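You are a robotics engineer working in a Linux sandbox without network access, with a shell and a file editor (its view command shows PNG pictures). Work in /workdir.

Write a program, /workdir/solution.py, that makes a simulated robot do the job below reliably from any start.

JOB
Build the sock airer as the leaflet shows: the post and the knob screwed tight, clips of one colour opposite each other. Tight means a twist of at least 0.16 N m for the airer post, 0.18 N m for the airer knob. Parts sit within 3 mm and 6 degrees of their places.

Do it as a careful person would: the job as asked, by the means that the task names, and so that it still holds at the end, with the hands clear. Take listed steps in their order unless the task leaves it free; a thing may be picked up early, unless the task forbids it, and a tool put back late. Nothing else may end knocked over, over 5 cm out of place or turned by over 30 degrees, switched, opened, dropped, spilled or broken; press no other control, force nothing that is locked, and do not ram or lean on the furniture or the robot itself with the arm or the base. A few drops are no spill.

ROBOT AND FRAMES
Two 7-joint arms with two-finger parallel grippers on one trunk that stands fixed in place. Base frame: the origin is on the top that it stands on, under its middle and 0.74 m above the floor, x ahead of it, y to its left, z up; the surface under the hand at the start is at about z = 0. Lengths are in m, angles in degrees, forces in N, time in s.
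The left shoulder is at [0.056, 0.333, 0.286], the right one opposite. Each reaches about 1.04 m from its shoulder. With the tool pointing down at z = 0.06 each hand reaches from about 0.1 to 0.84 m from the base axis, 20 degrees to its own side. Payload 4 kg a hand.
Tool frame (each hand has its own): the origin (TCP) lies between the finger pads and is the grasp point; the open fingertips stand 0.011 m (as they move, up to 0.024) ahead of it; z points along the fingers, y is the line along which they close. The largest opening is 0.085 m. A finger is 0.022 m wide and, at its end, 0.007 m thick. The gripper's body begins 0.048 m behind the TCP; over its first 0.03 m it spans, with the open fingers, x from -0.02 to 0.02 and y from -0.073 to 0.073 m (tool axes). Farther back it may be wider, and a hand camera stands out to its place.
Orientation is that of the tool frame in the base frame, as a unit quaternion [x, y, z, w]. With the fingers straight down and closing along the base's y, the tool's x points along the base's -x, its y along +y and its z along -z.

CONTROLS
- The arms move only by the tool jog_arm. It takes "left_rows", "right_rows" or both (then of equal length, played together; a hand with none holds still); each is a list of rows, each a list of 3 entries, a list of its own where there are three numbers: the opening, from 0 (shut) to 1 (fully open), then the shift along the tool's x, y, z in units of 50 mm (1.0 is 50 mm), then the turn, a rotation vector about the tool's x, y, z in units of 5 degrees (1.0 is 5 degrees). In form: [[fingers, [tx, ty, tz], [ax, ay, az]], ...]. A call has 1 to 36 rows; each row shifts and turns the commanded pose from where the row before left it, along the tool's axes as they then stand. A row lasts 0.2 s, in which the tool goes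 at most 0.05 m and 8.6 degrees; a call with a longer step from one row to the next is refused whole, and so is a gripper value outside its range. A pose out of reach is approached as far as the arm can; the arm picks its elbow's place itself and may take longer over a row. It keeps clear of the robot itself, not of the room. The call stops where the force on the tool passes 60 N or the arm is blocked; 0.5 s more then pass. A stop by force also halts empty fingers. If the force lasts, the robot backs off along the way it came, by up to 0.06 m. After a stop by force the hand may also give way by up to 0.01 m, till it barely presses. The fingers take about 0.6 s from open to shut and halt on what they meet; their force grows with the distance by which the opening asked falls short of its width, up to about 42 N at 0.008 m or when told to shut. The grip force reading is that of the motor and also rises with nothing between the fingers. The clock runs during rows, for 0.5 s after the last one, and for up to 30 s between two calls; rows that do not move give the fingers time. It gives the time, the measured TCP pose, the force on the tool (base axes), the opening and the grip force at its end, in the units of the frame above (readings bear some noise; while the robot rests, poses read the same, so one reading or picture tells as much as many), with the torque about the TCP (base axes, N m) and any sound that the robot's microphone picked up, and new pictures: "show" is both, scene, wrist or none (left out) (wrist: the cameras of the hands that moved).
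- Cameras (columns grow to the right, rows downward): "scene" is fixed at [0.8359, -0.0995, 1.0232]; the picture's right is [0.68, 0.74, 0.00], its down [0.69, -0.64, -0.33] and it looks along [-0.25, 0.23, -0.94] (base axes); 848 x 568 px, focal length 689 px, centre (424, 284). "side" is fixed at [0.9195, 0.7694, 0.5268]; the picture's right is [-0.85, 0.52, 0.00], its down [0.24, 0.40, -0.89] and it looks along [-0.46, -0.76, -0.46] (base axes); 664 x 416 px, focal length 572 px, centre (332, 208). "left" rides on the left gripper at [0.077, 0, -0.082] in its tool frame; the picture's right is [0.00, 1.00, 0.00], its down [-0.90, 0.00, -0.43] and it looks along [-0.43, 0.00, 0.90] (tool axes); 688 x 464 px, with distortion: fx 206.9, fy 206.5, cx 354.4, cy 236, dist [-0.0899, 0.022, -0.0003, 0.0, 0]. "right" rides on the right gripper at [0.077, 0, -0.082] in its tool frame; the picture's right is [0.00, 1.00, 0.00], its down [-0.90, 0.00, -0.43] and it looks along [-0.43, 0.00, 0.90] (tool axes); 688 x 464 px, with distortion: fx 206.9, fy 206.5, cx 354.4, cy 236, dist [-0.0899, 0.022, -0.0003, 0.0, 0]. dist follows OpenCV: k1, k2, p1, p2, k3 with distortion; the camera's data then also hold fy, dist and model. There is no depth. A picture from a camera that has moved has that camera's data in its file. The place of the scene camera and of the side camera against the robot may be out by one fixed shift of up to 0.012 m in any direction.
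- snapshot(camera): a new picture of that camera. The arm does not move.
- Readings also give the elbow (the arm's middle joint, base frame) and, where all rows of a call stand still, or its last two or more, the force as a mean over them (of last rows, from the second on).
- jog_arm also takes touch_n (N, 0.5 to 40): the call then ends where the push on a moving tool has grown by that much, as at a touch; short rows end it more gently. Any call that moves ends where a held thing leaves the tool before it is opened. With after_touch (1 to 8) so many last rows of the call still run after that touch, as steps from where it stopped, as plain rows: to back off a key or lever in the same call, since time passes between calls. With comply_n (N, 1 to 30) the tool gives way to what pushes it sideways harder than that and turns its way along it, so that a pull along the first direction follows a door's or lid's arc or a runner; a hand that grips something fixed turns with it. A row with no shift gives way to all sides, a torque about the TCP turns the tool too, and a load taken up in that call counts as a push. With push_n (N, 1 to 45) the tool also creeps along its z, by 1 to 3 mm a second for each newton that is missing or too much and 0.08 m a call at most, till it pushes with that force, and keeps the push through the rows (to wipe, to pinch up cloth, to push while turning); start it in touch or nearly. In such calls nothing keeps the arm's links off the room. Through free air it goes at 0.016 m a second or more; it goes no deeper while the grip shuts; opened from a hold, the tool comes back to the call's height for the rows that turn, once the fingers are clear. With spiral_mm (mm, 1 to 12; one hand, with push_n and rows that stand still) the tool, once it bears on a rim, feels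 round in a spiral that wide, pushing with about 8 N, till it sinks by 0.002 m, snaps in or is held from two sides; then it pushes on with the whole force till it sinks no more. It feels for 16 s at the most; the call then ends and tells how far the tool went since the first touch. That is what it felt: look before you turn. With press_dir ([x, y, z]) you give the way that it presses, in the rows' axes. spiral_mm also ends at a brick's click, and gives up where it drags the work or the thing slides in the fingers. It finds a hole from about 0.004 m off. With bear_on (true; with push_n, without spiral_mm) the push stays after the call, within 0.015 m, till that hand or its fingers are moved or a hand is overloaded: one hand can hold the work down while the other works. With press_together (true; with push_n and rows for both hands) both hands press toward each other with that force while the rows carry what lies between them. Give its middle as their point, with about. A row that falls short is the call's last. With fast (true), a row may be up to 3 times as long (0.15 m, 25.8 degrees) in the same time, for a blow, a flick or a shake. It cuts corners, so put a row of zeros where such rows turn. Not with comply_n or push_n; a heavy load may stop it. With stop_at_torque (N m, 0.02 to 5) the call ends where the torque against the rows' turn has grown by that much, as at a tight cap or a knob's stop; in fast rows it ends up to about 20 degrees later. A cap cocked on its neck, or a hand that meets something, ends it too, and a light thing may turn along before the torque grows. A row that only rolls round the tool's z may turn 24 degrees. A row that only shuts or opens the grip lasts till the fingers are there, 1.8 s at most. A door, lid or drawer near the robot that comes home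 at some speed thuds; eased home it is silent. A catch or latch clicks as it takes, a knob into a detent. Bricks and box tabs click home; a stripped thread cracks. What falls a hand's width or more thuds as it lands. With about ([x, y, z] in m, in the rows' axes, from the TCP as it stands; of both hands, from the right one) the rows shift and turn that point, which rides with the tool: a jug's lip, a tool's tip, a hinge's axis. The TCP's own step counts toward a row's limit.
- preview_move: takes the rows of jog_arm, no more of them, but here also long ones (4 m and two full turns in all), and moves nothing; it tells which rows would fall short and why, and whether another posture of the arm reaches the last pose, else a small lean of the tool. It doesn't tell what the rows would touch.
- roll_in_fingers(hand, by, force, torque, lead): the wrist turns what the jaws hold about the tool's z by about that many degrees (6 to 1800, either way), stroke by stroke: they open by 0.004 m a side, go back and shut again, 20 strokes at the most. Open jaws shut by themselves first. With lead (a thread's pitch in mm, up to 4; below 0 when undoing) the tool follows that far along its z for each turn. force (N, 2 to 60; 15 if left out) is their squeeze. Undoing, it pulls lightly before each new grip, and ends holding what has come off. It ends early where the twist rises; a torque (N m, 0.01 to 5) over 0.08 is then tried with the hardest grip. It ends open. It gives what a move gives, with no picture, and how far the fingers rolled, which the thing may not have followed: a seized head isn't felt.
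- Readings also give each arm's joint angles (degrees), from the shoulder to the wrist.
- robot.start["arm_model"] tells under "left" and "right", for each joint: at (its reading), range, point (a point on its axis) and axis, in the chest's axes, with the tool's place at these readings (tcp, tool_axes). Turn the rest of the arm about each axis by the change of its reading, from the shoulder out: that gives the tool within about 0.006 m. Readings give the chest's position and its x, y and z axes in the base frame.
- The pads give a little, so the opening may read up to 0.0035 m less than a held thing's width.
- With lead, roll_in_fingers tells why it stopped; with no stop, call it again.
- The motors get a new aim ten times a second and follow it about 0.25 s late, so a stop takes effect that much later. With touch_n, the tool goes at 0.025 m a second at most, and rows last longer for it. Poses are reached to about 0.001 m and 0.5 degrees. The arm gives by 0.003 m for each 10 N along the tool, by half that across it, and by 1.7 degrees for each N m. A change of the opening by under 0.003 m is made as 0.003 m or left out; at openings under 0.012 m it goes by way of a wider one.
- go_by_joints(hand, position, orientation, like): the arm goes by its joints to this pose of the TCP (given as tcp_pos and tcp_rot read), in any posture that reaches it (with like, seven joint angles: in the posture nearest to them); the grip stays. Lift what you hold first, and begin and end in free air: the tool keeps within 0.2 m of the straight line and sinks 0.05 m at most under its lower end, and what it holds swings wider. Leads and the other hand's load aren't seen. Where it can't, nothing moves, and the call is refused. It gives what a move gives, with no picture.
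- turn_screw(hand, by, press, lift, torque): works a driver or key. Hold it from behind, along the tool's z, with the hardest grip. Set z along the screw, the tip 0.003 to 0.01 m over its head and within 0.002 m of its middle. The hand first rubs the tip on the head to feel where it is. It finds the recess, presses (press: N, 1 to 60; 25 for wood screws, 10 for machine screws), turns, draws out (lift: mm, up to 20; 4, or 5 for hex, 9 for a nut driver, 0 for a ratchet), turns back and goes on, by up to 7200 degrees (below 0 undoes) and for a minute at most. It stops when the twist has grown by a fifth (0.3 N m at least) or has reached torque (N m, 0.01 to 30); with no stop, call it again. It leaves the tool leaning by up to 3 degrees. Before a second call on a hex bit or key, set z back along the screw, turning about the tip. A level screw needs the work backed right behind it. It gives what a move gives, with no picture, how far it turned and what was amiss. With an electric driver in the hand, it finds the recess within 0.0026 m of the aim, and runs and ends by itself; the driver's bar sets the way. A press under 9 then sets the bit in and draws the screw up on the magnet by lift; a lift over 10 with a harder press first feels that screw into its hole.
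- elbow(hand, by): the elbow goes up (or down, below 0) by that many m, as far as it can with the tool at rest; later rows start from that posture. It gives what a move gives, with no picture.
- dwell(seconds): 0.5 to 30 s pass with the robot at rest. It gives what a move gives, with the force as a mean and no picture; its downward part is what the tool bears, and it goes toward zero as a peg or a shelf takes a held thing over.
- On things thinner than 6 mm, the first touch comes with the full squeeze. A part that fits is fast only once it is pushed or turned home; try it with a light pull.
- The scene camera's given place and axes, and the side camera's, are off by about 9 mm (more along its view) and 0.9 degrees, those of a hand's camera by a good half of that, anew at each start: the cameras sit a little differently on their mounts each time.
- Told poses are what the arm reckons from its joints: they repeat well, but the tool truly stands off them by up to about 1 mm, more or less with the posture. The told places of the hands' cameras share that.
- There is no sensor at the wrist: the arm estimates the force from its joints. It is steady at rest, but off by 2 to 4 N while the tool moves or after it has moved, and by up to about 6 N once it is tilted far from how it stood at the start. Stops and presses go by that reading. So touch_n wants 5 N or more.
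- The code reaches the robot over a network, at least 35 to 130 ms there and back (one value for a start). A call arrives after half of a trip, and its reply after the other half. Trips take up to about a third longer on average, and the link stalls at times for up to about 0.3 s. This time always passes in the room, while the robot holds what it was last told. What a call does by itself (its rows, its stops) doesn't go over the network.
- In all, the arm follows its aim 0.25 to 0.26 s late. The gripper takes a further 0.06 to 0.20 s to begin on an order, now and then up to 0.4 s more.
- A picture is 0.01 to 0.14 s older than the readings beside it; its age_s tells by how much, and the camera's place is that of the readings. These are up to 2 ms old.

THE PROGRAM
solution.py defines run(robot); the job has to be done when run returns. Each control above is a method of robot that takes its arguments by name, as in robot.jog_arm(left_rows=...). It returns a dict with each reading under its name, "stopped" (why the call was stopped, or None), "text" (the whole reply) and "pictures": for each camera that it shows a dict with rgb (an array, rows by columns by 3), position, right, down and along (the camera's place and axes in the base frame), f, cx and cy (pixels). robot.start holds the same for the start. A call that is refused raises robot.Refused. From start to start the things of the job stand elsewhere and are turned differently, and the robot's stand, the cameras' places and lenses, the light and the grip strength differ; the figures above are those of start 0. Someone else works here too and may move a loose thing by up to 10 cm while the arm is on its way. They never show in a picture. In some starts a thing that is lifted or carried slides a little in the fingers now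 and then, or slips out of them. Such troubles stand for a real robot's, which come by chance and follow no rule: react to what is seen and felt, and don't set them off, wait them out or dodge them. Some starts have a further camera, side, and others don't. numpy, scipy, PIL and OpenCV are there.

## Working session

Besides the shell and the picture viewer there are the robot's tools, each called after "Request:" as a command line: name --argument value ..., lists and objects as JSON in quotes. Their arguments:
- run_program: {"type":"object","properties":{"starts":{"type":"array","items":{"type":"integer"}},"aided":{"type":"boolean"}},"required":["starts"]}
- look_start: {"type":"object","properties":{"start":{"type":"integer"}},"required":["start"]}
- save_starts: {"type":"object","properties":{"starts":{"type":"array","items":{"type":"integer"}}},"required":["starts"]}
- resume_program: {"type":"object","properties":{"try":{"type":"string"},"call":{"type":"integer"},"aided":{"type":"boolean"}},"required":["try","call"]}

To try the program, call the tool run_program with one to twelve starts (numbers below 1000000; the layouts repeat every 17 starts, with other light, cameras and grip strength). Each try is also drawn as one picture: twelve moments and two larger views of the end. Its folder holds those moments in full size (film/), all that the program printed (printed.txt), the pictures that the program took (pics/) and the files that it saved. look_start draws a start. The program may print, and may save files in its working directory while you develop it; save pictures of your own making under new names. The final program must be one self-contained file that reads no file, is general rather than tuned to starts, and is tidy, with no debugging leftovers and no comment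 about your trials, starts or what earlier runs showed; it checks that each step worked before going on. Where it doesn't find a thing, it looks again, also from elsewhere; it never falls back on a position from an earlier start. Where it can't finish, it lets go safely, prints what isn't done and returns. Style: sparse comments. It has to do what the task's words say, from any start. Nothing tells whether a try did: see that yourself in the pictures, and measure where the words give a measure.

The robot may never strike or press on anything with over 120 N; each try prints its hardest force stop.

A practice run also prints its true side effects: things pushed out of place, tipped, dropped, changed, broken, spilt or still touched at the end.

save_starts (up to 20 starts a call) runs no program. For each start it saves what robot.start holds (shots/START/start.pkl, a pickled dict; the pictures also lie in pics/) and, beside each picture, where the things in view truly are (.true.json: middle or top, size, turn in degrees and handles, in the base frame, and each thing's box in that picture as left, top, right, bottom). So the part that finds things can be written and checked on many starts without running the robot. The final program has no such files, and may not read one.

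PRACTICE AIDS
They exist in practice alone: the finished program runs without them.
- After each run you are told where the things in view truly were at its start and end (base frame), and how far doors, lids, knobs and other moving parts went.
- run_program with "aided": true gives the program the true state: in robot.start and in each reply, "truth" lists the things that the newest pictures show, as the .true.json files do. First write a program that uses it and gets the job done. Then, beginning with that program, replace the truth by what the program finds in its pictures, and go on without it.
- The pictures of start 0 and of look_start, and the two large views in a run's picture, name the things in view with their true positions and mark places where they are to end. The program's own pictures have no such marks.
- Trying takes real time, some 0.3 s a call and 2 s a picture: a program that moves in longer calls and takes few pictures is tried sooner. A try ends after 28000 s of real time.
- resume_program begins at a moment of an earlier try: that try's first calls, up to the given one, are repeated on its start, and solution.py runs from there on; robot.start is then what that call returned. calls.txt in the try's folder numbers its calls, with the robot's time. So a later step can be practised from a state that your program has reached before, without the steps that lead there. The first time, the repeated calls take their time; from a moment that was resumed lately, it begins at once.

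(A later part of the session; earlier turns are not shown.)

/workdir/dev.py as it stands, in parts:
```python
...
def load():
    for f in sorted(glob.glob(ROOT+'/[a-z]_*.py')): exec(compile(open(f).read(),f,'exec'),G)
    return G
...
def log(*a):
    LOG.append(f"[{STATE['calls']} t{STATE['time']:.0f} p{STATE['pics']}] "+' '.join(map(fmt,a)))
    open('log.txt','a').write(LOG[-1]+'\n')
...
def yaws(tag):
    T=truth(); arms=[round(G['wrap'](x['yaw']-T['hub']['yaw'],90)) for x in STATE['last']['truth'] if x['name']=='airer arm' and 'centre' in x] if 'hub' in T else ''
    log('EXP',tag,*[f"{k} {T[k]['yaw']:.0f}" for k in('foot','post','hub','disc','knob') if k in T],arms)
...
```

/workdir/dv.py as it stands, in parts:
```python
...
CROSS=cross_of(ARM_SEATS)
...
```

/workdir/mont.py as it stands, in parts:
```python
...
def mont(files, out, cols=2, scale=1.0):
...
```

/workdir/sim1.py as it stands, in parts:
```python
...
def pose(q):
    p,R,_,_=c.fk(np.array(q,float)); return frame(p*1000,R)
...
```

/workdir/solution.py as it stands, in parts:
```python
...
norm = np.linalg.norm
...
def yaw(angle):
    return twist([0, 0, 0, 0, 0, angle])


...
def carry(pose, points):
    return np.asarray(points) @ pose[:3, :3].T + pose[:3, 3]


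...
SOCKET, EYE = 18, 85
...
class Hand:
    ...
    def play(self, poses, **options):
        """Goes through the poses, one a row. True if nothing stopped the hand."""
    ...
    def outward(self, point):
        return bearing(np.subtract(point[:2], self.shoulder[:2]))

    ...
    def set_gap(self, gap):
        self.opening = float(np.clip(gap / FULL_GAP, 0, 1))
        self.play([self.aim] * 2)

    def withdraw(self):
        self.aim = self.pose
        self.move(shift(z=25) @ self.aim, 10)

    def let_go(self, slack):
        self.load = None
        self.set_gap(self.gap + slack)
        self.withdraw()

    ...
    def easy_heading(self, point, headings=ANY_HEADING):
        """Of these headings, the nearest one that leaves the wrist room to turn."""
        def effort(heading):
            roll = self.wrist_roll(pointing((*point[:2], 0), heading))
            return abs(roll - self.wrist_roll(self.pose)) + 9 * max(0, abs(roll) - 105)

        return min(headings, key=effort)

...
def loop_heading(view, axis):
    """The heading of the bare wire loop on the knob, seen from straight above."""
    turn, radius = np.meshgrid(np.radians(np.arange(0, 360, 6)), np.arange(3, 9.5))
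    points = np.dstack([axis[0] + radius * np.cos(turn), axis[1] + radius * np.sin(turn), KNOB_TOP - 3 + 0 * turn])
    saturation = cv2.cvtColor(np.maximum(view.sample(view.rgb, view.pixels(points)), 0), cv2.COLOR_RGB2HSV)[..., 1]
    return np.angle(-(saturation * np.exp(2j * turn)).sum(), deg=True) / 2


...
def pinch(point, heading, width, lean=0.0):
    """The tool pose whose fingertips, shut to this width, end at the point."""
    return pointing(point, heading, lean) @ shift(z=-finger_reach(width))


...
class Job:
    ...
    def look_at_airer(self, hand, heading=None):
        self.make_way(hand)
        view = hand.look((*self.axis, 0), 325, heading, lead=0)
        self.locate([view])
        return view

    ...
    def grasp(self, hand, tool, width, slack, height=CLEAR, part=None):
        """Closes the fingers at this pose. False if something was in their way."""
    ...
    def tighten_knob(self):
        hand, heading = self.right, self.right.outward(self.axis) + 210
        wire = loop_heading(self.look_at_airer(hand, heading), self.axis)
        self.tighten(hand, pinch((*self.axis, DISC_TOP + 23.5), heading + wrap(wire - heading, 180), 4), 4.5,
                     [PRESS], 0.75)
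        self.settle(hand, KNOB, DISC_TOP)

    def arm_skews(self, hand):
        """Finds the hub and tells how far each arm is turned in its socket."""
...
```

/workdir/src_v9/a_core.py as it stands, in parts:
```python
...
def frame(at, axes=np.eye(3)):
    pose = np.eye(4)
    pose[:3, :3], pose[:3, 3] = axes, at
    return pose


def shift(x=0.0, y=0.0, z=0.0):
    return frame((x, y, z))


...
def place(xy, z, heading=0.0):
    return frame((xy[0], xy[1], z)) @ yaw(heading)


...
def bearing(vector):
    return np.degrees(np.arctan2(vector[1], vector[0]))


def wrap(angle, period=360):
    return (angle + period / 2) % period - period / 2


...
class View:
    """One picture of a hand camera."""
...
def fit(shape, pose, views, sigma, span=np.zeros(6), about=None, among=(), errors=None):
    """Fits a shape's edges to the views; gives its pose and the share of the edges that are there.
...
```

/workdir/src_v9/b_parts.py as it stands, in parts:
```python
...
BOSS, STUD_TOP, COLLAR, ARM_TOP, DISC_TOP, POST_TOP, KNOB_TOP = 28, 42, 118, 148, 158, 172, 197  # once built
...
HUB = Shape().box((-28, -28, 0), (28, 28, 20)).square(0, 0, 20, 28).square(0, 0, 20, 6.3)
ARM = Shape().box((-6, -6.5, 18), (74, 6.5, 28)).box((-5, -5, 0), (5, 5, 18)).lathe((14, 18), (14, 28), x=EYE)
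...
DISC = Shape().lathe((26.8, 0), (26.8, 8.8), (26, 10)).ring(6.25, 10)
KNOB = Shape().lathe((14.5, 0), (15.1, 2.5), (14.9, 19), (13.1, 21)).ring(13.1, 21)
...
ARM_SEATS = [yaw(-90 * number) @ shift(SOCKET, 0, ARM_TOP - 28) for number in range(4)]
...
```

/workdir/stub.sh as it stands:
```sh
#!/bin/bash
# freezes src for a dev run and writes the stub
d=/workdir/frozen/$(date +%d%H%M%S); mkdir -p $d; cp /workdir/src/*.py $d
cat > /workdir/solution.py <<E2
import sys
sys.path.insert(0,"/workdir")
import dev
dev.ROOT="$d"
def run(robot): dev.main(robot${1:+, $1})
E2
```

```bash
cd /workdir && python3 t_skew.py; cat src/d_find.py
```

```text
034_start22 first [ 0.1  0.4  0.1 -0.1] before [ 0.1  0.4  0.1 -0.1] change [-0.3 -0.1 -0.2 -0.2] moved 0.7 turned -1 [(25, 0.02, 'T')]
034_start24 first [-0.1 -0.4  0.1  0.3] before [-0.1 -0.4  0.1  0.3] change [-0.  -0.4 -2.8 -1.1] moved 1.4 turned -6 [(45, 0.44, 'F')]
034_start26 first [ 1.2  1.4 -0.6 -2.8] before [ 1.3  1.5 -0.4 -2.6] change [-0.2 -0.1 -0.2 -0.2] moved 1.0 turned -12 [(45, 0.58, 'F')]
034_start31 first [-0.  -0.3  0.1 -0.1] before [-0.  -0.3  0.1 -0.1] change [-0.1  0.1  0.1  0.1] moved 1.9 turned -29 [(45, 0.39, 'F')]
034_start34 first [-0.  -0.3  0.5 -1.8] before [-0.2 -0.4  0.6 -1.8] change [ 0.  -0.2 -0.  -0.1] moved 1.1 turned -17 [(22, 0.3, 'T')]
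034_start35 first [ 0.8  0.1 -5.8 -1.8] before [ 0.7  0.2 -1.4 -1.2] change [-2.2 -1.8 -3.9 -3.9] moved 2.9 turned -23 [(45, 0.19, 'F'), (37, 0.16, 'T')]
034_start37 first [-0.  -0.2 -0.  -0.2] before [-0.  -0.2 -0.  -0.2] change [-0.1 -0.1 -0.1 -0.1] moved 1.1 turned -15 [(43, 0.13, 'T')]
034_start38 first [ 0.3 -0.1 -0.1 -0.1] before [ 0.3 -0.1 -0.1 -0.1] change [-0.1 -0.2 -0.1 -0.1] moved 2.5 turned -18 [(45, 0.62, 'F')]
034_start41 first [ 0.2 -0.3  0.2 -0.2] before [ 0.2 -0.3  0.2 -0.2] change [-0.2 -0.2 -0.3 -0.3] moved 3.3 turned -23 [(45, 0.31, 'F')]
034_start45 first [-1.8 -0.  -0.3 -0.3] before [-0.8 -0.1 -0.5 -0.6] change [ 0.4 -0.   0.1  0.1] moved 3.4 turned -25 [(45, 0.27, 'F')]
036_start22 first [-0.1 -0.2  0.1 -0.2] before [-0.2 -1.  -1.  -0.4] change [ 0.   0.  -0.2  0.1] moved 2.3 turned -3 [(42, 0.59, 'F')]
036_start23 first [-0.  -0.2 -0.2 -0.2] before [-3.2 -0.8 -0.1 -1.1] change [-0.2 -0.1 -0.1 -0.2] moved 1.3 turned -4 [(41, 0.65, 'T')]
036_start24 first [ 0.1 -0.1 -0.1 -0.1] before [-0.6  0.6 -0.1  0.3] change [-0.1 -0.3 -0.2 -0.2] moved 1.0 turned -1 [(42, 0.44, 'F')]
036_start26 first [-0.2 -0.1 -0.2 -0.2] before [ 0.9  0.5 -0.1  0.5] change [-0.5 -0.3 -0.4 -0.3] moved 1.0 turned -3 [(41, 0.26, 'F'), (43, 0.61, 'F')]
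036_start28 first [-0.1 -0.2 -0.1 -0.1] before [-0.3 -0.   0.  -0.3] change [-0.1 -0.3 -0.3 -0.1] moved 2.3 turned -1 [(42, 0.39, 'F')]
036_start29 first [ 0.  -0.2  0.  -0.2] before [-1.4 -0.3 -1.2 -0.4] change [-0.1 -0.1 -0.3 -0.1] moved 1.4 turned -0 [(42, 0.38, 'F')]
036_start33 first [-0.6 -0.2  0.3 -0.2] before [-1.5 -1.8 -2.9 -3. ] change [-0.1  0.1  0.   0.1] moved 3.6 turned -8 [(42, 0.32, 'F')]
036_start34 first [-0.2 -0.3 -0.7 -0.4] before [0.  0.1 0.8 0.3] change [-0.  -0.1 -0.   0. ] moved 2.1 turned -0 [(42, 0.56, 'F')]
036_start35 first [ 0.1 -0.1 -0.1 -0.3] before [-0.4 -0.5 -1.9 -0.9] change [-0.1 -0.2 -0.4 -0.3] moved 2.4 turned -5 [(28, 0.44, 'T')]
037_start102 first [ 0.1 -0.2 -0.1 -0.2] before [ 0.1 -0.2 -0.1 -0.2] change [ 0.  -0.  -0.1 -0. ] moved 1.0 turned -0 [(42, 0.43, 'F')]
037_start103 first [ 0.  -0.1 -0.1 -0.2] before [ 0.  -0.1 -0.1 -0.2] change [-0.1 -0.2 -0.1 -0.2] moved 1.5 turned -1 [(42, 0.63, 'F')]
037_start104 first [-1.  -0.3 -0.2 -0.5] before [-1.  -0.3 -0.2 -0.5] change [-0.1 -0.1 -0.2 -0. ] moved 1.6 turned 0 [(42, 0.44, 'F')]
037_start105 first [-0.  -0.1 -0.  -0.1] before [-0.  -0.1 -0.  -0.1] change [-2.2 -0.7 -0.4 -5.6] moved 5.6 turned -19 [(42, 0.44, 'F')]
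037_start106 first [ 3.5 -0.2 -4.5  3.2] before [-0.2 -0.2  1.6  1.2] change [-0.2 -0.2 -0.2 -0.7] moved 1.8 turned 0 [(42, 0.42, 'F')]
037_start107 first [ 0.1 -0.4 -0.  -2.1] before [ 0.1 -0.4 -0.  -2.1] change [ 0.   0.4 -0.5 -0.3] moved 1.1 turned -0 [(42, 0.52, 'F')]
037_start108 first [-0.  -0.2  0.   0. ] before [-0.  -0.2  0.   0. ] change [-0.3 -0.1 -0.3 -0.3] moved 0.8 turned -0 [(42, 0.45, 'F')]
037_start109 first [-0.9 -0.7 -1.9 -2. ] before [-0.9 -0.7 -1.9 -2. ] change [-0.1 -0.1  0.1 -0.1] moved 1.9 turned -2 [(42, 0.79, 'F')]
037_start110 first [ 0.4 -0.7 -0.3 -0.1] before [ 0.4 -0.7 -0.3 -0.1] change [-0.1 -0.2 -0.1 -0.1] moved 1.2 turned -0 [(42, 0.58, 'F')]
037_start111 first [-0.2 -0.3 -0.1 -0.4] before [-0.2 -0.3 -0.1 -0.4] change [0.  0.1 0.  0. ] moved 0.8 turned -0 [(32, 0.43, 'T')]
037_start112 first [-0.8 -0.3 -0.8 -1.8] before [-0.8 -0.3 -0.8 -1.8] change [-0.1 -0.2 -0.1 -0.1] moved 1.2 turned -0 [(42, 0.55, 'F')]
037_start113 first [-0.1 -0.3 -0.1 -0.2] before [-0.1 -0.3 -0.1 -0.2] change [0.2 0.2 0.3 0.3] moved 1.6 turned -1 [(42, 0.56, 'F')]
040_start115 first [ 0.1 -0.2 -0.1 -0.2] before [ 0.1 -0.2 -0.1 -0.2] change [-0.  -0.  -0.1 -0.1] moved 2.4 turned 0 []
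040_start116 first [-1.  -0.6 -0.5 -0.8] before [-1.  -0.6 -0.5 -0.8] change [-0.2 -0.1 -0.1 -0. ] moved 0.1 turned -1 []
040_start117 first [ 0.3 -0.  -0.2  0.2] before [ 0.3 -0.  -0.2  0.2] change [-0.8 -0.7 -1.4 -0.4] moved 0.9 turned 2 []
040_start118 first [-0.1 -0.4 -0.2 -0.2] before [-0.1 -0.4 -0.2 -0.2] change [-0.1 -0.1  0.   0. ] moved 1.6 turned -0 []
040_start119 first [ 0.  -0.2 -0.1 -0.1] before [ 0.  -0.2 -0.1 -0.1] change [-0.  -0.1  0.  -0.1] moved 0.6 turned -0 []
040_start120 first [ 0.4  0.1  0.3 -0. ] before [ 0.4  0.1  0.3 -0. ] change [-1.3 -2.  -0.9 -0.9] moved 2.2 turned 1 []
040_start121 first [ 0.  -0.4 -0.2 -0.1] before [ 0.  -0.4 -0.2 -0.1] change [-0.2 -0.1 -0.2 -0.3] moved 0.9 turned -2 []
040_start122 first [-0.1 -0.6 -0.2 -0.3] before [-0.1 -0.6 -0.2 -0.3] change [-0.2 -0.1 -0.3 -0.2] moved 1.8 turned -0 []
040_start123 first [ 0.  -0.1  0.   0. ] before [ 0.  -0.1  0.   0. ] change [-0.1 -0.  -0.1 -0.1] moved 1.3 turned -0 []
040_start126 first [ 0.1 -0.2 -0.  -0. ] before [ 0.1 -0.2 -0.  -0. ] change [-0.1 -0.1 -0.  -0.2] moved 0.2 turned -0 []
040_start127 first [ 0.  -0.1 -0.1 -0. ] before [ 0.  -0.1 -0.1 -0. ] change [-0.1 -0.2 -0.2 -0.3] moved 2.3 turned -0 []
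040_start128 first [-0.  -0.1 -0.  -0.2] before [-0.  -0.1 -0.  -0.2] change [-0.2  0.  -0.1 -0.1] moved 1.3 turned -0 []
046_start160 first [-0.3 -0.6 -3.3 -0.4] before [-0.   0.   1.5 -0.3] change [-0.2  0.  -0.3 -0.1] moved 1.7 turned -0 []
046_start161 first [-0.1 -0.2 -0.  -0.3] before [-0.1 -0.2 -0.  -0.3] change [-0.2  0.  -0.1 -0. ] moved 0.7 turned -1 []
046_start162 first [ 0.5  0.1 -0.2  0.3] before [ 0.5  0.1 -0.2  0.3] change [-0.3 -0.2 -0.2 -0.2] moved 2.2 turned 0 []
046_start163 first [-0.8 -2.3 -0.7  0.9] before [-0.8 -2.3 -0.7  0.9] change [-0.2  0.1 -0.1  0.1] moved 0.5 turned -0 []
046_start164 first [-0.1 -0.1 -0.2 -0.2] before [-0.1 -0.1 -0.2 -0.2] change [-0.2 -0.  -0.1 -0.1] moved 1.8 turned 0 []
046_start165 first [-0.  -0.2  0.  -0.3] before [-0.  -0.2  0.  -0.3] change [-0.3 -0.1 -0.   0. ] moved 0.7 turned -0 []
046_start166 first [0.7 0.2 0.1 0. ] before [0.7 0.2 0.1 0. ] change [-2.3 -2.  -0.3 -2.2] moved 0.9 turned 1 []
046_start167 first [-0.1 -0.2 -0.1 -0.2] before [-0.1 -0.2 -0.1 -0.2] change [-0.3 -0.1 -0.1  0.1] moved 1.1 turned -0 []
046_start168 first [ 0.2 -1.5 -0.6  0.6] before [ 0.2 -1.5 -0.6  0.6] change [-0.2  0.1  0.1  0.1] moved 1.0 turned -0 []
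046_start169 first [-0.2 -0.2 -0.1 -0.2] before [-0.2 -0.2 -0.1 -0.2] change [-0.2 -0.  -0.1 -0. ] moved 0.9 turned -0 []
046_start170 first [-0.1 -0.3 -0.4 -0.4] before [-0.1 -0.3 -0.4 -0.4] change [-0.1  0.1  0.1  0.1] moved 0.7 turned -0 []
046_start171 first [-0.  -0.   0.  -0.2] before [-0.  -0.   0.  -0.2] change [-0.2 -0.2 -0.2 -0.2] moved 1.2 turned -1 []


# ---------------------------------------------------------------- finding

SLIDING = (6, 6, 0.5, 0, 0, 0)
TURNING = (6, 6, 0.5, 0, 0, 6)


def best(found, least):
    """The poses among (pose, support) that are supported well enough, the best first."""
    return [pose for pose, support in sorted(found, key=lambda item: -item[1]) if support > least]


def lying(pose):
    return tilt(pose) > 45


def trays(view):
    return [cv2.boxPoints(cv2.minAreaRect(blob.astype(np.float32))) for blob in view.blobs('grey', 15, 25000, 90000)]


def floor_at(view, xy):
    return FLOOR * any(cv2.pointPolygonTest(tray, tuple(map(float, xy[:2])), False) > 0 for tray in trays(view))


def spot_upright(view, shape, colour, level, areas, z=None, among=(), turn=0):
    """Upright parts at height z or on the floor, whose colour shows best so far above their bottom."""
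    found = []
    for blob in view.blobs(colour, level + (FLOOR if z is None else z), *areas)[:6]:
        middle = oblong(blob)[0]
        guess = place(middle, floor_at(view, middle) if z is None else z)
        found.append(fit(shape, guess, [view], (9, 9, 1 + view.depth_doubt, 0, 0, turn),
                         (14, 14, view.depth_doubt, 0, 0, turn), among=among))
    return best(found, 0.5)


def spot_foot(view):
    return spot_upright(view, FOOT, 'white', 12, (6000, 17000), 0)


def spot_hub(view):
    return spot_upright(view, HUB, 'teal', 20, (1300, 7000), turn=45)


def spot_disc(view):
    return spot_upright(view, DISC, 'yellow', 10, (1200, 3800))


def refit_flat(view, shape, pose, turn=0):
    """A flat part lies on the floor, unless it has fallen with one side onto a rim."""
    found, least = fit(shape, pose, [view], (6, 6, 0.5, 0, 0, turn), (5, 5, 0, 0, 0, turn)), 0.85
    for rise, side in itertools.product((5, 11), range(0, 360, 45)) if found[1] < 0.7 else ():
        guess = shift(z=rise) @ pose @ yaw(side) @ pitch(12) @ yaw(-side)
        tipped = fit(shape, guess, [view], (6, 6, 6, 9, 9, turn), (7, 7, 4, 0, 0, turn))
        if tipped[1] > least:
            found, least = tipped, tipped[1]
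    return found


def refit_post(view, pose, span=5):
    if not lying(pose):
        return fit(POST, pose, [view], (9, 9, 2, 0, 0, 0), (2 * span, 2 * span, 0, 0, 0, 0))
    about = place(carry(pose, (0, 0, 60)), pose[2, 3], bearing(pose[:2, 2]))
    return fit(POST, pose, [view], (9, 9, 0.5, 0, 1, 9), (1.5 * span, span, 0, 0, 0, 1.5 * span), about)


def refit_askew(views, heading):
    """A post that has fallen may rest with one end on a rim or on another part."""
    found = [(None, 0)]
    for z, slope, flip in itertools.product((17, 30, 43), range(-15, 46, 15), (0, 180)):
        for blob in views[-1].blobs('wood', z, 300, 3500)[:1]:
            about = place(oblong(blob)[0], z, heading + flip)
            guess = about @ pitch(90 - slope) @ shift(z=-43)
            found.append(fit(POST, guess, views, (9, 9, 9, 0, 9, 9), (9, 4, 7, 0, 8, 8), about))
    return max(found, key=lambda item: item[1])


def spot_post(view):
    guesses = []
    for blob in view.blobs('wood', 19, 500, 3500)[:3]:
        middle, heading = oblong(blob)[:2]
        guesses += [place(middle, floor_at(view, middle) + 13.3, heading + flip) @ pitch(87) @ shift(z=-43)
                    for flip in (0, 180)]
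    guesses += [place(oblong(blob)[0], FLOOR) for blob in view.blobs('wood', FLOOR + 43, 80, 2500)[:3]]
    return best([refit_post(view, guess, 7) for guess in guesses], 0.5)


def spot_knob(view, among):
    """From above the knob is round if it stands; if it lies, it is oblong with the shiny loop beside it."""
    found = []
    beside = np.dstack(np.meshgrid(np.arange(15, 27), np.arange(-7, 8), [0]))
    for blob in view.blobs('teal', 22, 450, 1200):
        middle, heading, length, width = oblong(blob)
        if width < 19 or length > 48 or not view.visible(np.array([(*middle, 22)]), among)[0]:
            continue
        floor = floor_at(view, middle)
        if width > 27:
            found.append(place(middle, floor))
        else:
            sides = [place(middle, floor + 15, heading + turn) for turn in (90, -90)]
            side = max(sides, key=lambda side: view.sample(view.rgb, view.pixels(carry(side, beside))).mean(2).std())
            found.append(side @ pitch(90) @ shift(z=-10.5))
    return found


def refit_knob(view, pose):
    if not lying(pose):
        return fit(KNOB, pose, [view], SLIDING, (3, 3, 0, 0, 0, 0))
    return fit(KNOB, pose, [view], TURNING, (2, 2, 0, 0, 0, 6), frame(carry(pose, (0, 0, 10))))


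def loop_heading(view, axis):
    """The heading of the bare wire loop on the knob, seen from straight above."""
    turn, radius = np.meshgrid(np.radians(np.arange(0, 360, 6)), np.arange(3, 9.5))
    points = np.dstack([axis[0] + radius * np.cos(turn), axis[1] + radius * np.sin(turn), KNOB_TOP - 3 + 0 * turn])
    saturation = cv2.cvtColor(np.maximum(view.sample(view.rgb, view.pixels(points)), 0), cv2.COLOR_RGB2HSV)[..., 1]
    return np.angle(-(saturation * np.exp(2j * turn)).sum(), deg=True) / 2


def spot_arms(view, among):
    found = []
    for blob in view.blobs('white', RACK + 10, 700, 3200)[:8]:
        middle, heading, length, _ = oblong(blob)
        if 85 < length < 130:
            guesses = [place(middle, RACK - 18, heading + flip) @ shift(-46.5) for flip in (0, 180)]
            found.append(max((fit(ARM, guess, [view], TURNING, (9, 6, 0, 0, 0, 9), guess @ shift(46.5), among)
                              for guess in guesses), key=lambda item: item[1]))
    return best(found, 0.66)


def spot_clips(view, colour, among):
    """In the grey rack, the caps stand out as discs of their tint."""
    radius = CELL * np.hypot(*np.mgrid[-14:15, -14:15])
    disc, ring = radius < 11, np.abs(radius - 17.5) < 2.5
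    contrast = cv2.filter2D(view.plan(RACK + 9) @ TINTS[colour], -1, disc / disc.sum() - ring / ring.sum())
    found = [(place(AREA[0] + CELL * peak, RACK - 66), contrast[tuple(peak)])
             for peak in np.argwhere(contrast == cv2.dilate(contrast, np.ones((21, 21))))]
    return [pose for pose in best(found, 44)
            if view.overlooks(pose[:2, 3], RACK) and view.visible(carry(pose, CAP.crown(6)), among).mean() > 0.7
            and view.share(colour, carry(pose, CAP.crown(6))) > 0.7
            and view.share('grey', carry(pose, CAP.crown(19))) > 0.3]


def obstacles(view, own):
    """Points on the trays' rims and on the outlines of the parts other than the one at own."""
    points = [np.zeros((1, 2))]
    for corners in trays(view):
        corners += 3 * (corners.mean(0) - corners) / norm(corners[0] - corners.mean(0))
        points += [np.linspace(a, b, 100) for a, b in zip(corners, np.roll(corners, 1, 0))]
    for colour in ('teal', 'yellow', 'wood'):
        points += [blob for blob in view.blobs(colour, 18, 200, 7000)
                   if cv2.pointPolygonTest(blob.astype(np.float32), tuple(map(float, own[:2])), True) < -3]
    return np.concatenate(points)


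def room(tool, gap, points):
    """How far the fingers stay from the nearest of these points."""
    tips = place(carry(tool, (0, 0, finger_reach(gap) - 6)), 0, heading_of(tool))
    x, y = np.abs(carry(inv(tips), np.c_[points, 0 * points[:, 0]])[:, :2]).T
    return np.maximum(x - 13, np.abs(y - gap / 2 - 2) - 6).min()
```

```bash
cd /workdir && cat runs/047_start302/pics/455_right.json; echo; cat mont.py; python3 - <<'E'
import cv2,numpy as np
ims=[]
for n,c in (('427','right'),('448','right'),('474','right'),('478','right'),('492','right'),('495','right'),('509','right'),('515','left')):
    im=cv2.imread(f'runs/047_start302/pics/{n}_{c}.png'); cv2.putText(im,n,(5,25),0,.8,(0,255,255),2); ims.append(im)
cv2.imwrite('view/a.png',cv2.resize(np.vstack([np.hstack(ims[i:i+2]) for i in range(0,8,2)]),None,fx=.8,fy=.8,interpolation=cv2.INTER_AREA))
E
```

```text
{"position": [0.5277, -0.0945, 0.3047], "right": [0.5016, -0.8651, 0.0002], "down": [-0.7799, -0.452, 0.4329], "along": [-0.3744, -0.2174, -0.9014], "f": 206.9, "cx": 354.4, "cy": 236.0, "fy": 206.5, "dist": [-0.0899, 0.022, -0.0003, 0.0, 0], "model": "radial", "age_s": 0.063}
import sys, cv2, numpy as np
def mont(files, out, cols=2, scale=1.0):
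    ims=[cv2.imread(f) if isinstance(f,str) else f for f in files]
    h=max(i.shape[0] for i in ims); w=max(i.shape[1] for i in ims)
    rows=(len(ims)+cols-1)//cols
    M=np.zeros((rows*h,cols*w,3),np.uint8)
    for k,i in enumerate(ims):
        M[(k//cols)*h:(k//cols)*h+i.shape[0],(k%cols)*w:(k%cols)*w+i.shape[1]]=i
    if scale!=1: M=cv2.resize(M,None,fx=scale,fy=scale,interpolation=cv2.INTER_AREA if scale<1 else cv2.INTER_CUBIC)
    cv2.imwrite(out,M)
if __name__=='__main__':
    mont(sys.argv[4:],sys.argv[1],int(sys.argv[2]),float(sys.argv[3]))
```

```bash
cd /workdir && python3 - <<'E'
import cv2,numpy as np,glob,json
from mont import mont
fs=[f for f in sorted(glob.glob('runs/047_start302/pics/*.png')) if 425<=int(f.split('/')[-1][:3])<=525]
ims=[]
for f in fs:
    im=cv2.imread(f)[:330,150:560].copy(); cv2.putText(im,f.split('/')[-1][:-4],(5,25),0,.8,(0,255,255),2); ims.append(im)
mont(ims,'view/a.png',4,0.85); print(len(fs))
E
```

```text
17
```

View /workdir/view/a.png

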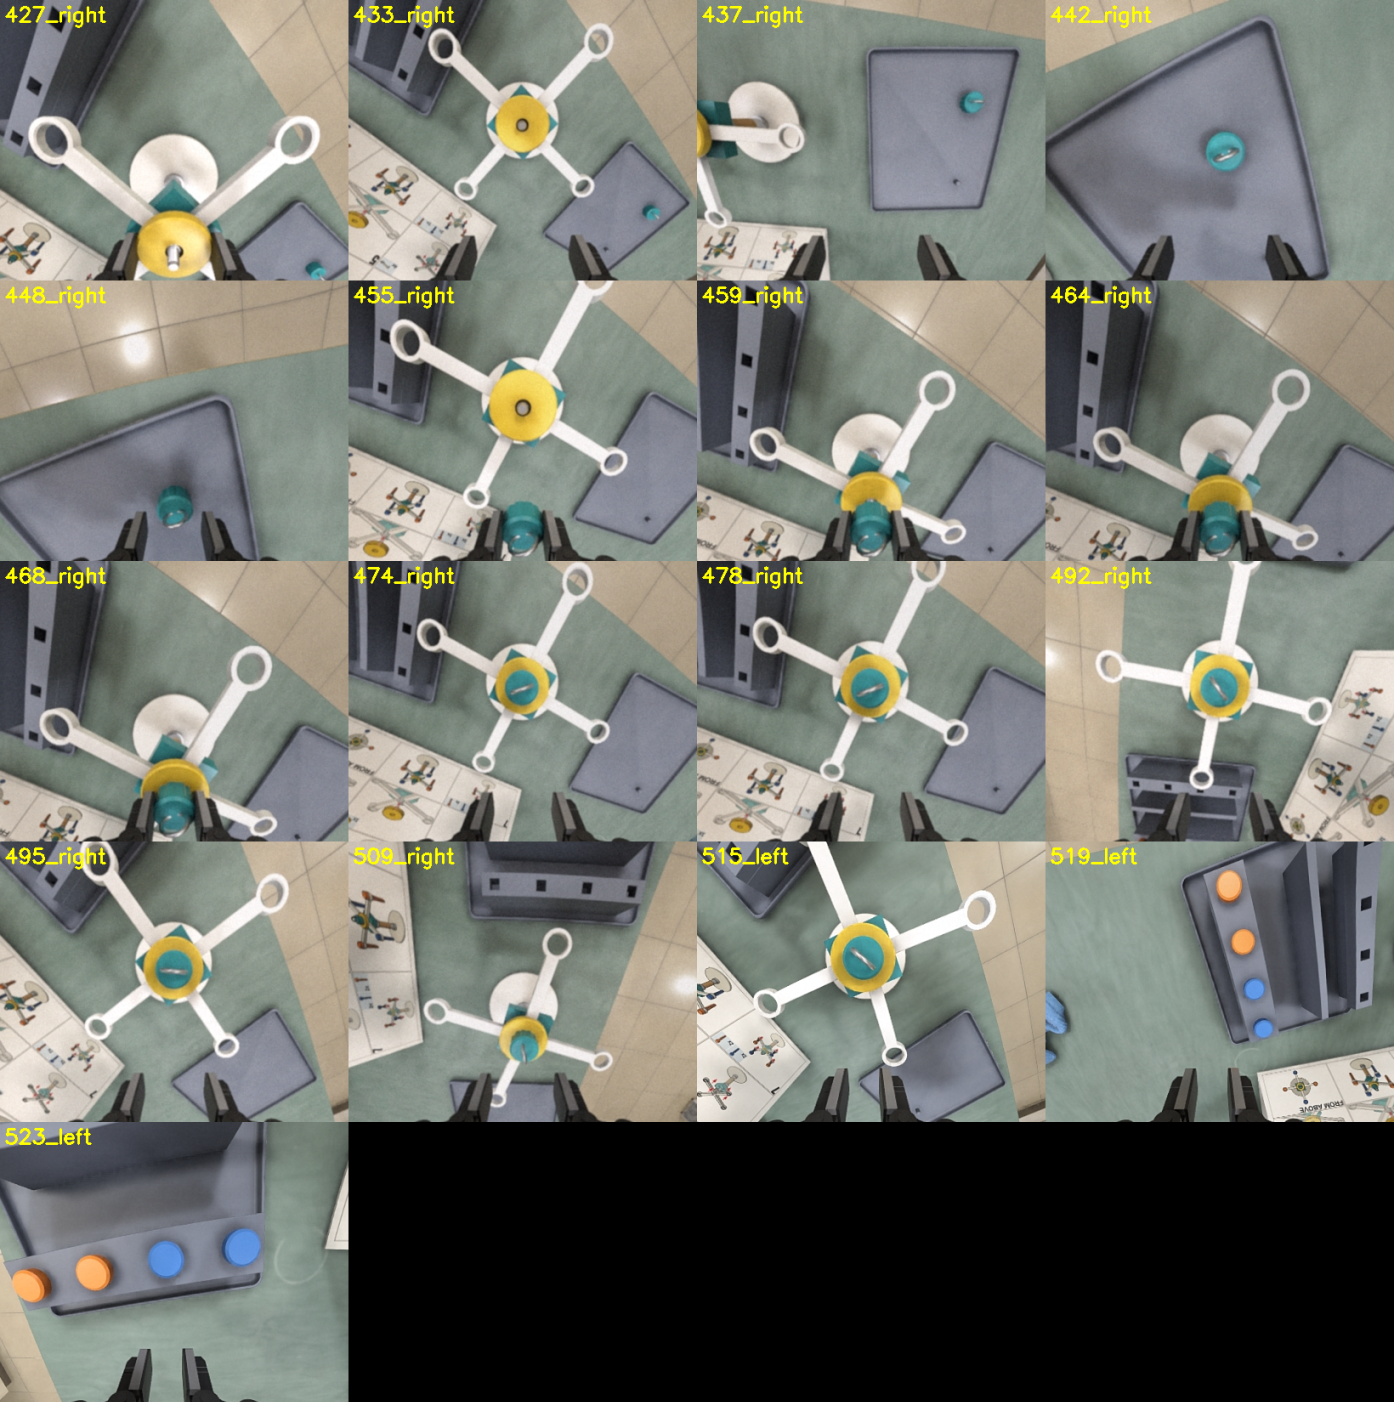

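```bash
cd /workdir && cat > t_pics.py <<'E'
# skews from the program's own pictures of a single-file run: t_pics.py DIR x y
import sys,json
from dv import *
class H: pass
def pview(f):
    p=json.load(open(f[:-4]+'.json')); p['rgb']=cv2.imread(f)[:,:,::-1].copy()
    h=H(); h.joints=np.zeros(7); h.pose_at=lambda q:np.eye(4); h.errors=np.zeros(13); h.gap=44
    h.bracket=frame((77,0,-82),Rotation.from_matrix(np.array([[0,1,0],[-.9,0,-.43],[-.43,0,.9]]).T).as_matrix())
    return View(p,h)
def skews(v,xy):
    bestp=(None,0)
    for hd in range(0,90,15):
        for dz in (-10,-5,0,5,10):
            r=fit(CROSS,place(xy,dz,hd),[v],(9,9,9,0,0,9),(8,8,3,0,0,8))
            if r[1]>bestp[1]: bestp=r
    base=bestp[0]; among=[(DISC,base@shift(z=ARM_TOP)),(KNOB,base@shift(z=DISC_TOP))]+[(ARM,base@s) for s in ARM_SEATS]
    hub,s=fit(HUB,base@shift(z=COLLAR),[v],(2,2,.7,0,0,6),(2,2,0,0,0,5),among=among); base=hub@shift(z=-COLLAR)
    out=[]
    for seat in ARM_SEATS:
        p,t=fit(ARM,base@seat,[v],(.4,.4,.5,0,0,9),(0,0,0,0,0,10),among=among[:2]); out.append((round(bearing((base@seat)[:2,0])),round(wrap(bearing(p[:2,0])-bearing((base@seat)[:2,0])),1)))
    return base[:3,3].round(1),round(s,2),sorted(out)
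if __name__=='__main__':
    d=sys.argv[1]; xy=list(map(float,sys.argv[2:4]))
    for n in sys.argv[4:]:
        f=glob.glob(f'{d}/pics/{n}_*.png')[0]; print(n,*skews(pview(f),xy))
E
python3 t_pics.py runs/047_start302 528 -95 433 474 478 492 495 515
```

```text
433 [522.8 -99.4  -4.2] 0.97 [(-179, np.float64(-0.0)), (-89, np.float64(0.0)), (1, np.float64(-0.1)), (91, np.float64(-0.0))]
474 [521.8 -97.9  -4.1] 1.0 [(-179, np.float64(-0.2)), (-89, np.float64(-0.0)), (1, np.float64(-0.1)), (91, np.float64(-0.1))]
478 [522.  -97.9  -3.9] 0.96 [(-179, np.float64(-0.1)), (-89, np.float64(0.0)), (1, np.float64(0.0)), (91, np.float64(0.0))]
492 [526.4 -88.9  -1.6] 0.95 [(-177, np.float64(0.1)), (-87, np.float64(0.6)), (3, np.float64(1.3)), (93, np.float64(0.8))]
495 [524.  -99.9  -1.3] 0.93 [(-177, np.float64(0.1)), (-87, np.float64(0.6)), (3, np.float64(1.2)), (93, np.float64(1.0))]
515 [524.4 -89.4   7.3] 0.99 [(-97, np.float64(-5.5)), (-7, np.float64(-0.6)), (83, np.float64(0.0)), (173, np.float64(-0.6))]
```

```bash
cd /workdir
cat >> dev.py <<'E'
def push_experiment(job,w):
    g=type('g',(),G); hand=min((job.left,job.right),key=lambda h:g.norm(h.shoulder[:2]-job.axis))
    def push(k,angle):
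        eye=job.base()@g.ARM_SEATS[k]@g.yaw(angle)@g.shift(g.EYE,0,17)
        heading=hand.easy_heading(eye[:3,3],g.bearing(eye[:2,0])+np.array([0,180]))
        if job.grasp(hand,g.pinch(eye[:3,3],heading,28),28,30):
            hand.let_go(20)
    def look(tag):
        sk=job.arm_skews(hand); yaws(f'{tag} {sk.round(1)} hub {job.heading:.1f} {job.axis.round(1)}'); return sk
    sk=look('start')
    for k,angle in ((0,-7),(1,-7),(2,5),(3,-9)):
        push(k,angle); sk=look(f'skewed {k} {angle}')
        for i in range(3):
            if abs(sk[k])<1: break
            push(k,-0.5*i*sk[k]); sk=look(f'pinched {k}')
    r=job.right; heading=r.outward(job.axis)+150
    wire=g.loop_heading(job.look_at_airer(r,heading),job.axis)
    job.grasp(r,g.pinch((*job.axis,g.DISC_TOP+23.5),heading+g.wrap(wire-heading,180),4),4.5,16)
    way=(g.carry(g.yaw(r.outward(job.axis)),(-0.17,0,-0.985))@r.pose[:3,:3]).tolist()
    r.play([r.aim]*6,press_dir=way,**g.PRESS); r.opening=0; r.play([r.aim]*4,press_dir=way,**g.PRESS)
    r.play([r.aim@g.yaw(-a) for a in np.arange(1,29)*1.5],**g.PRESS); loaded=r.torque[2]; r.set_gap(46); log('EXP undo twist',loaded-r.torque[2]); r.withdraw()
    look('undone'); job.tighten_knob(); look('retightened')
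E
./stub.sh "0, 14, after=dev.push_experiment" && cat solution.py
```

```text
import sys
sys.path.insert(0,"/workdir")
import dev
dev.ROOT="/workdir/frozen/29095858"
def run(robot): dev.main(robot, 0, 14, after=dev.push_experiment)
```

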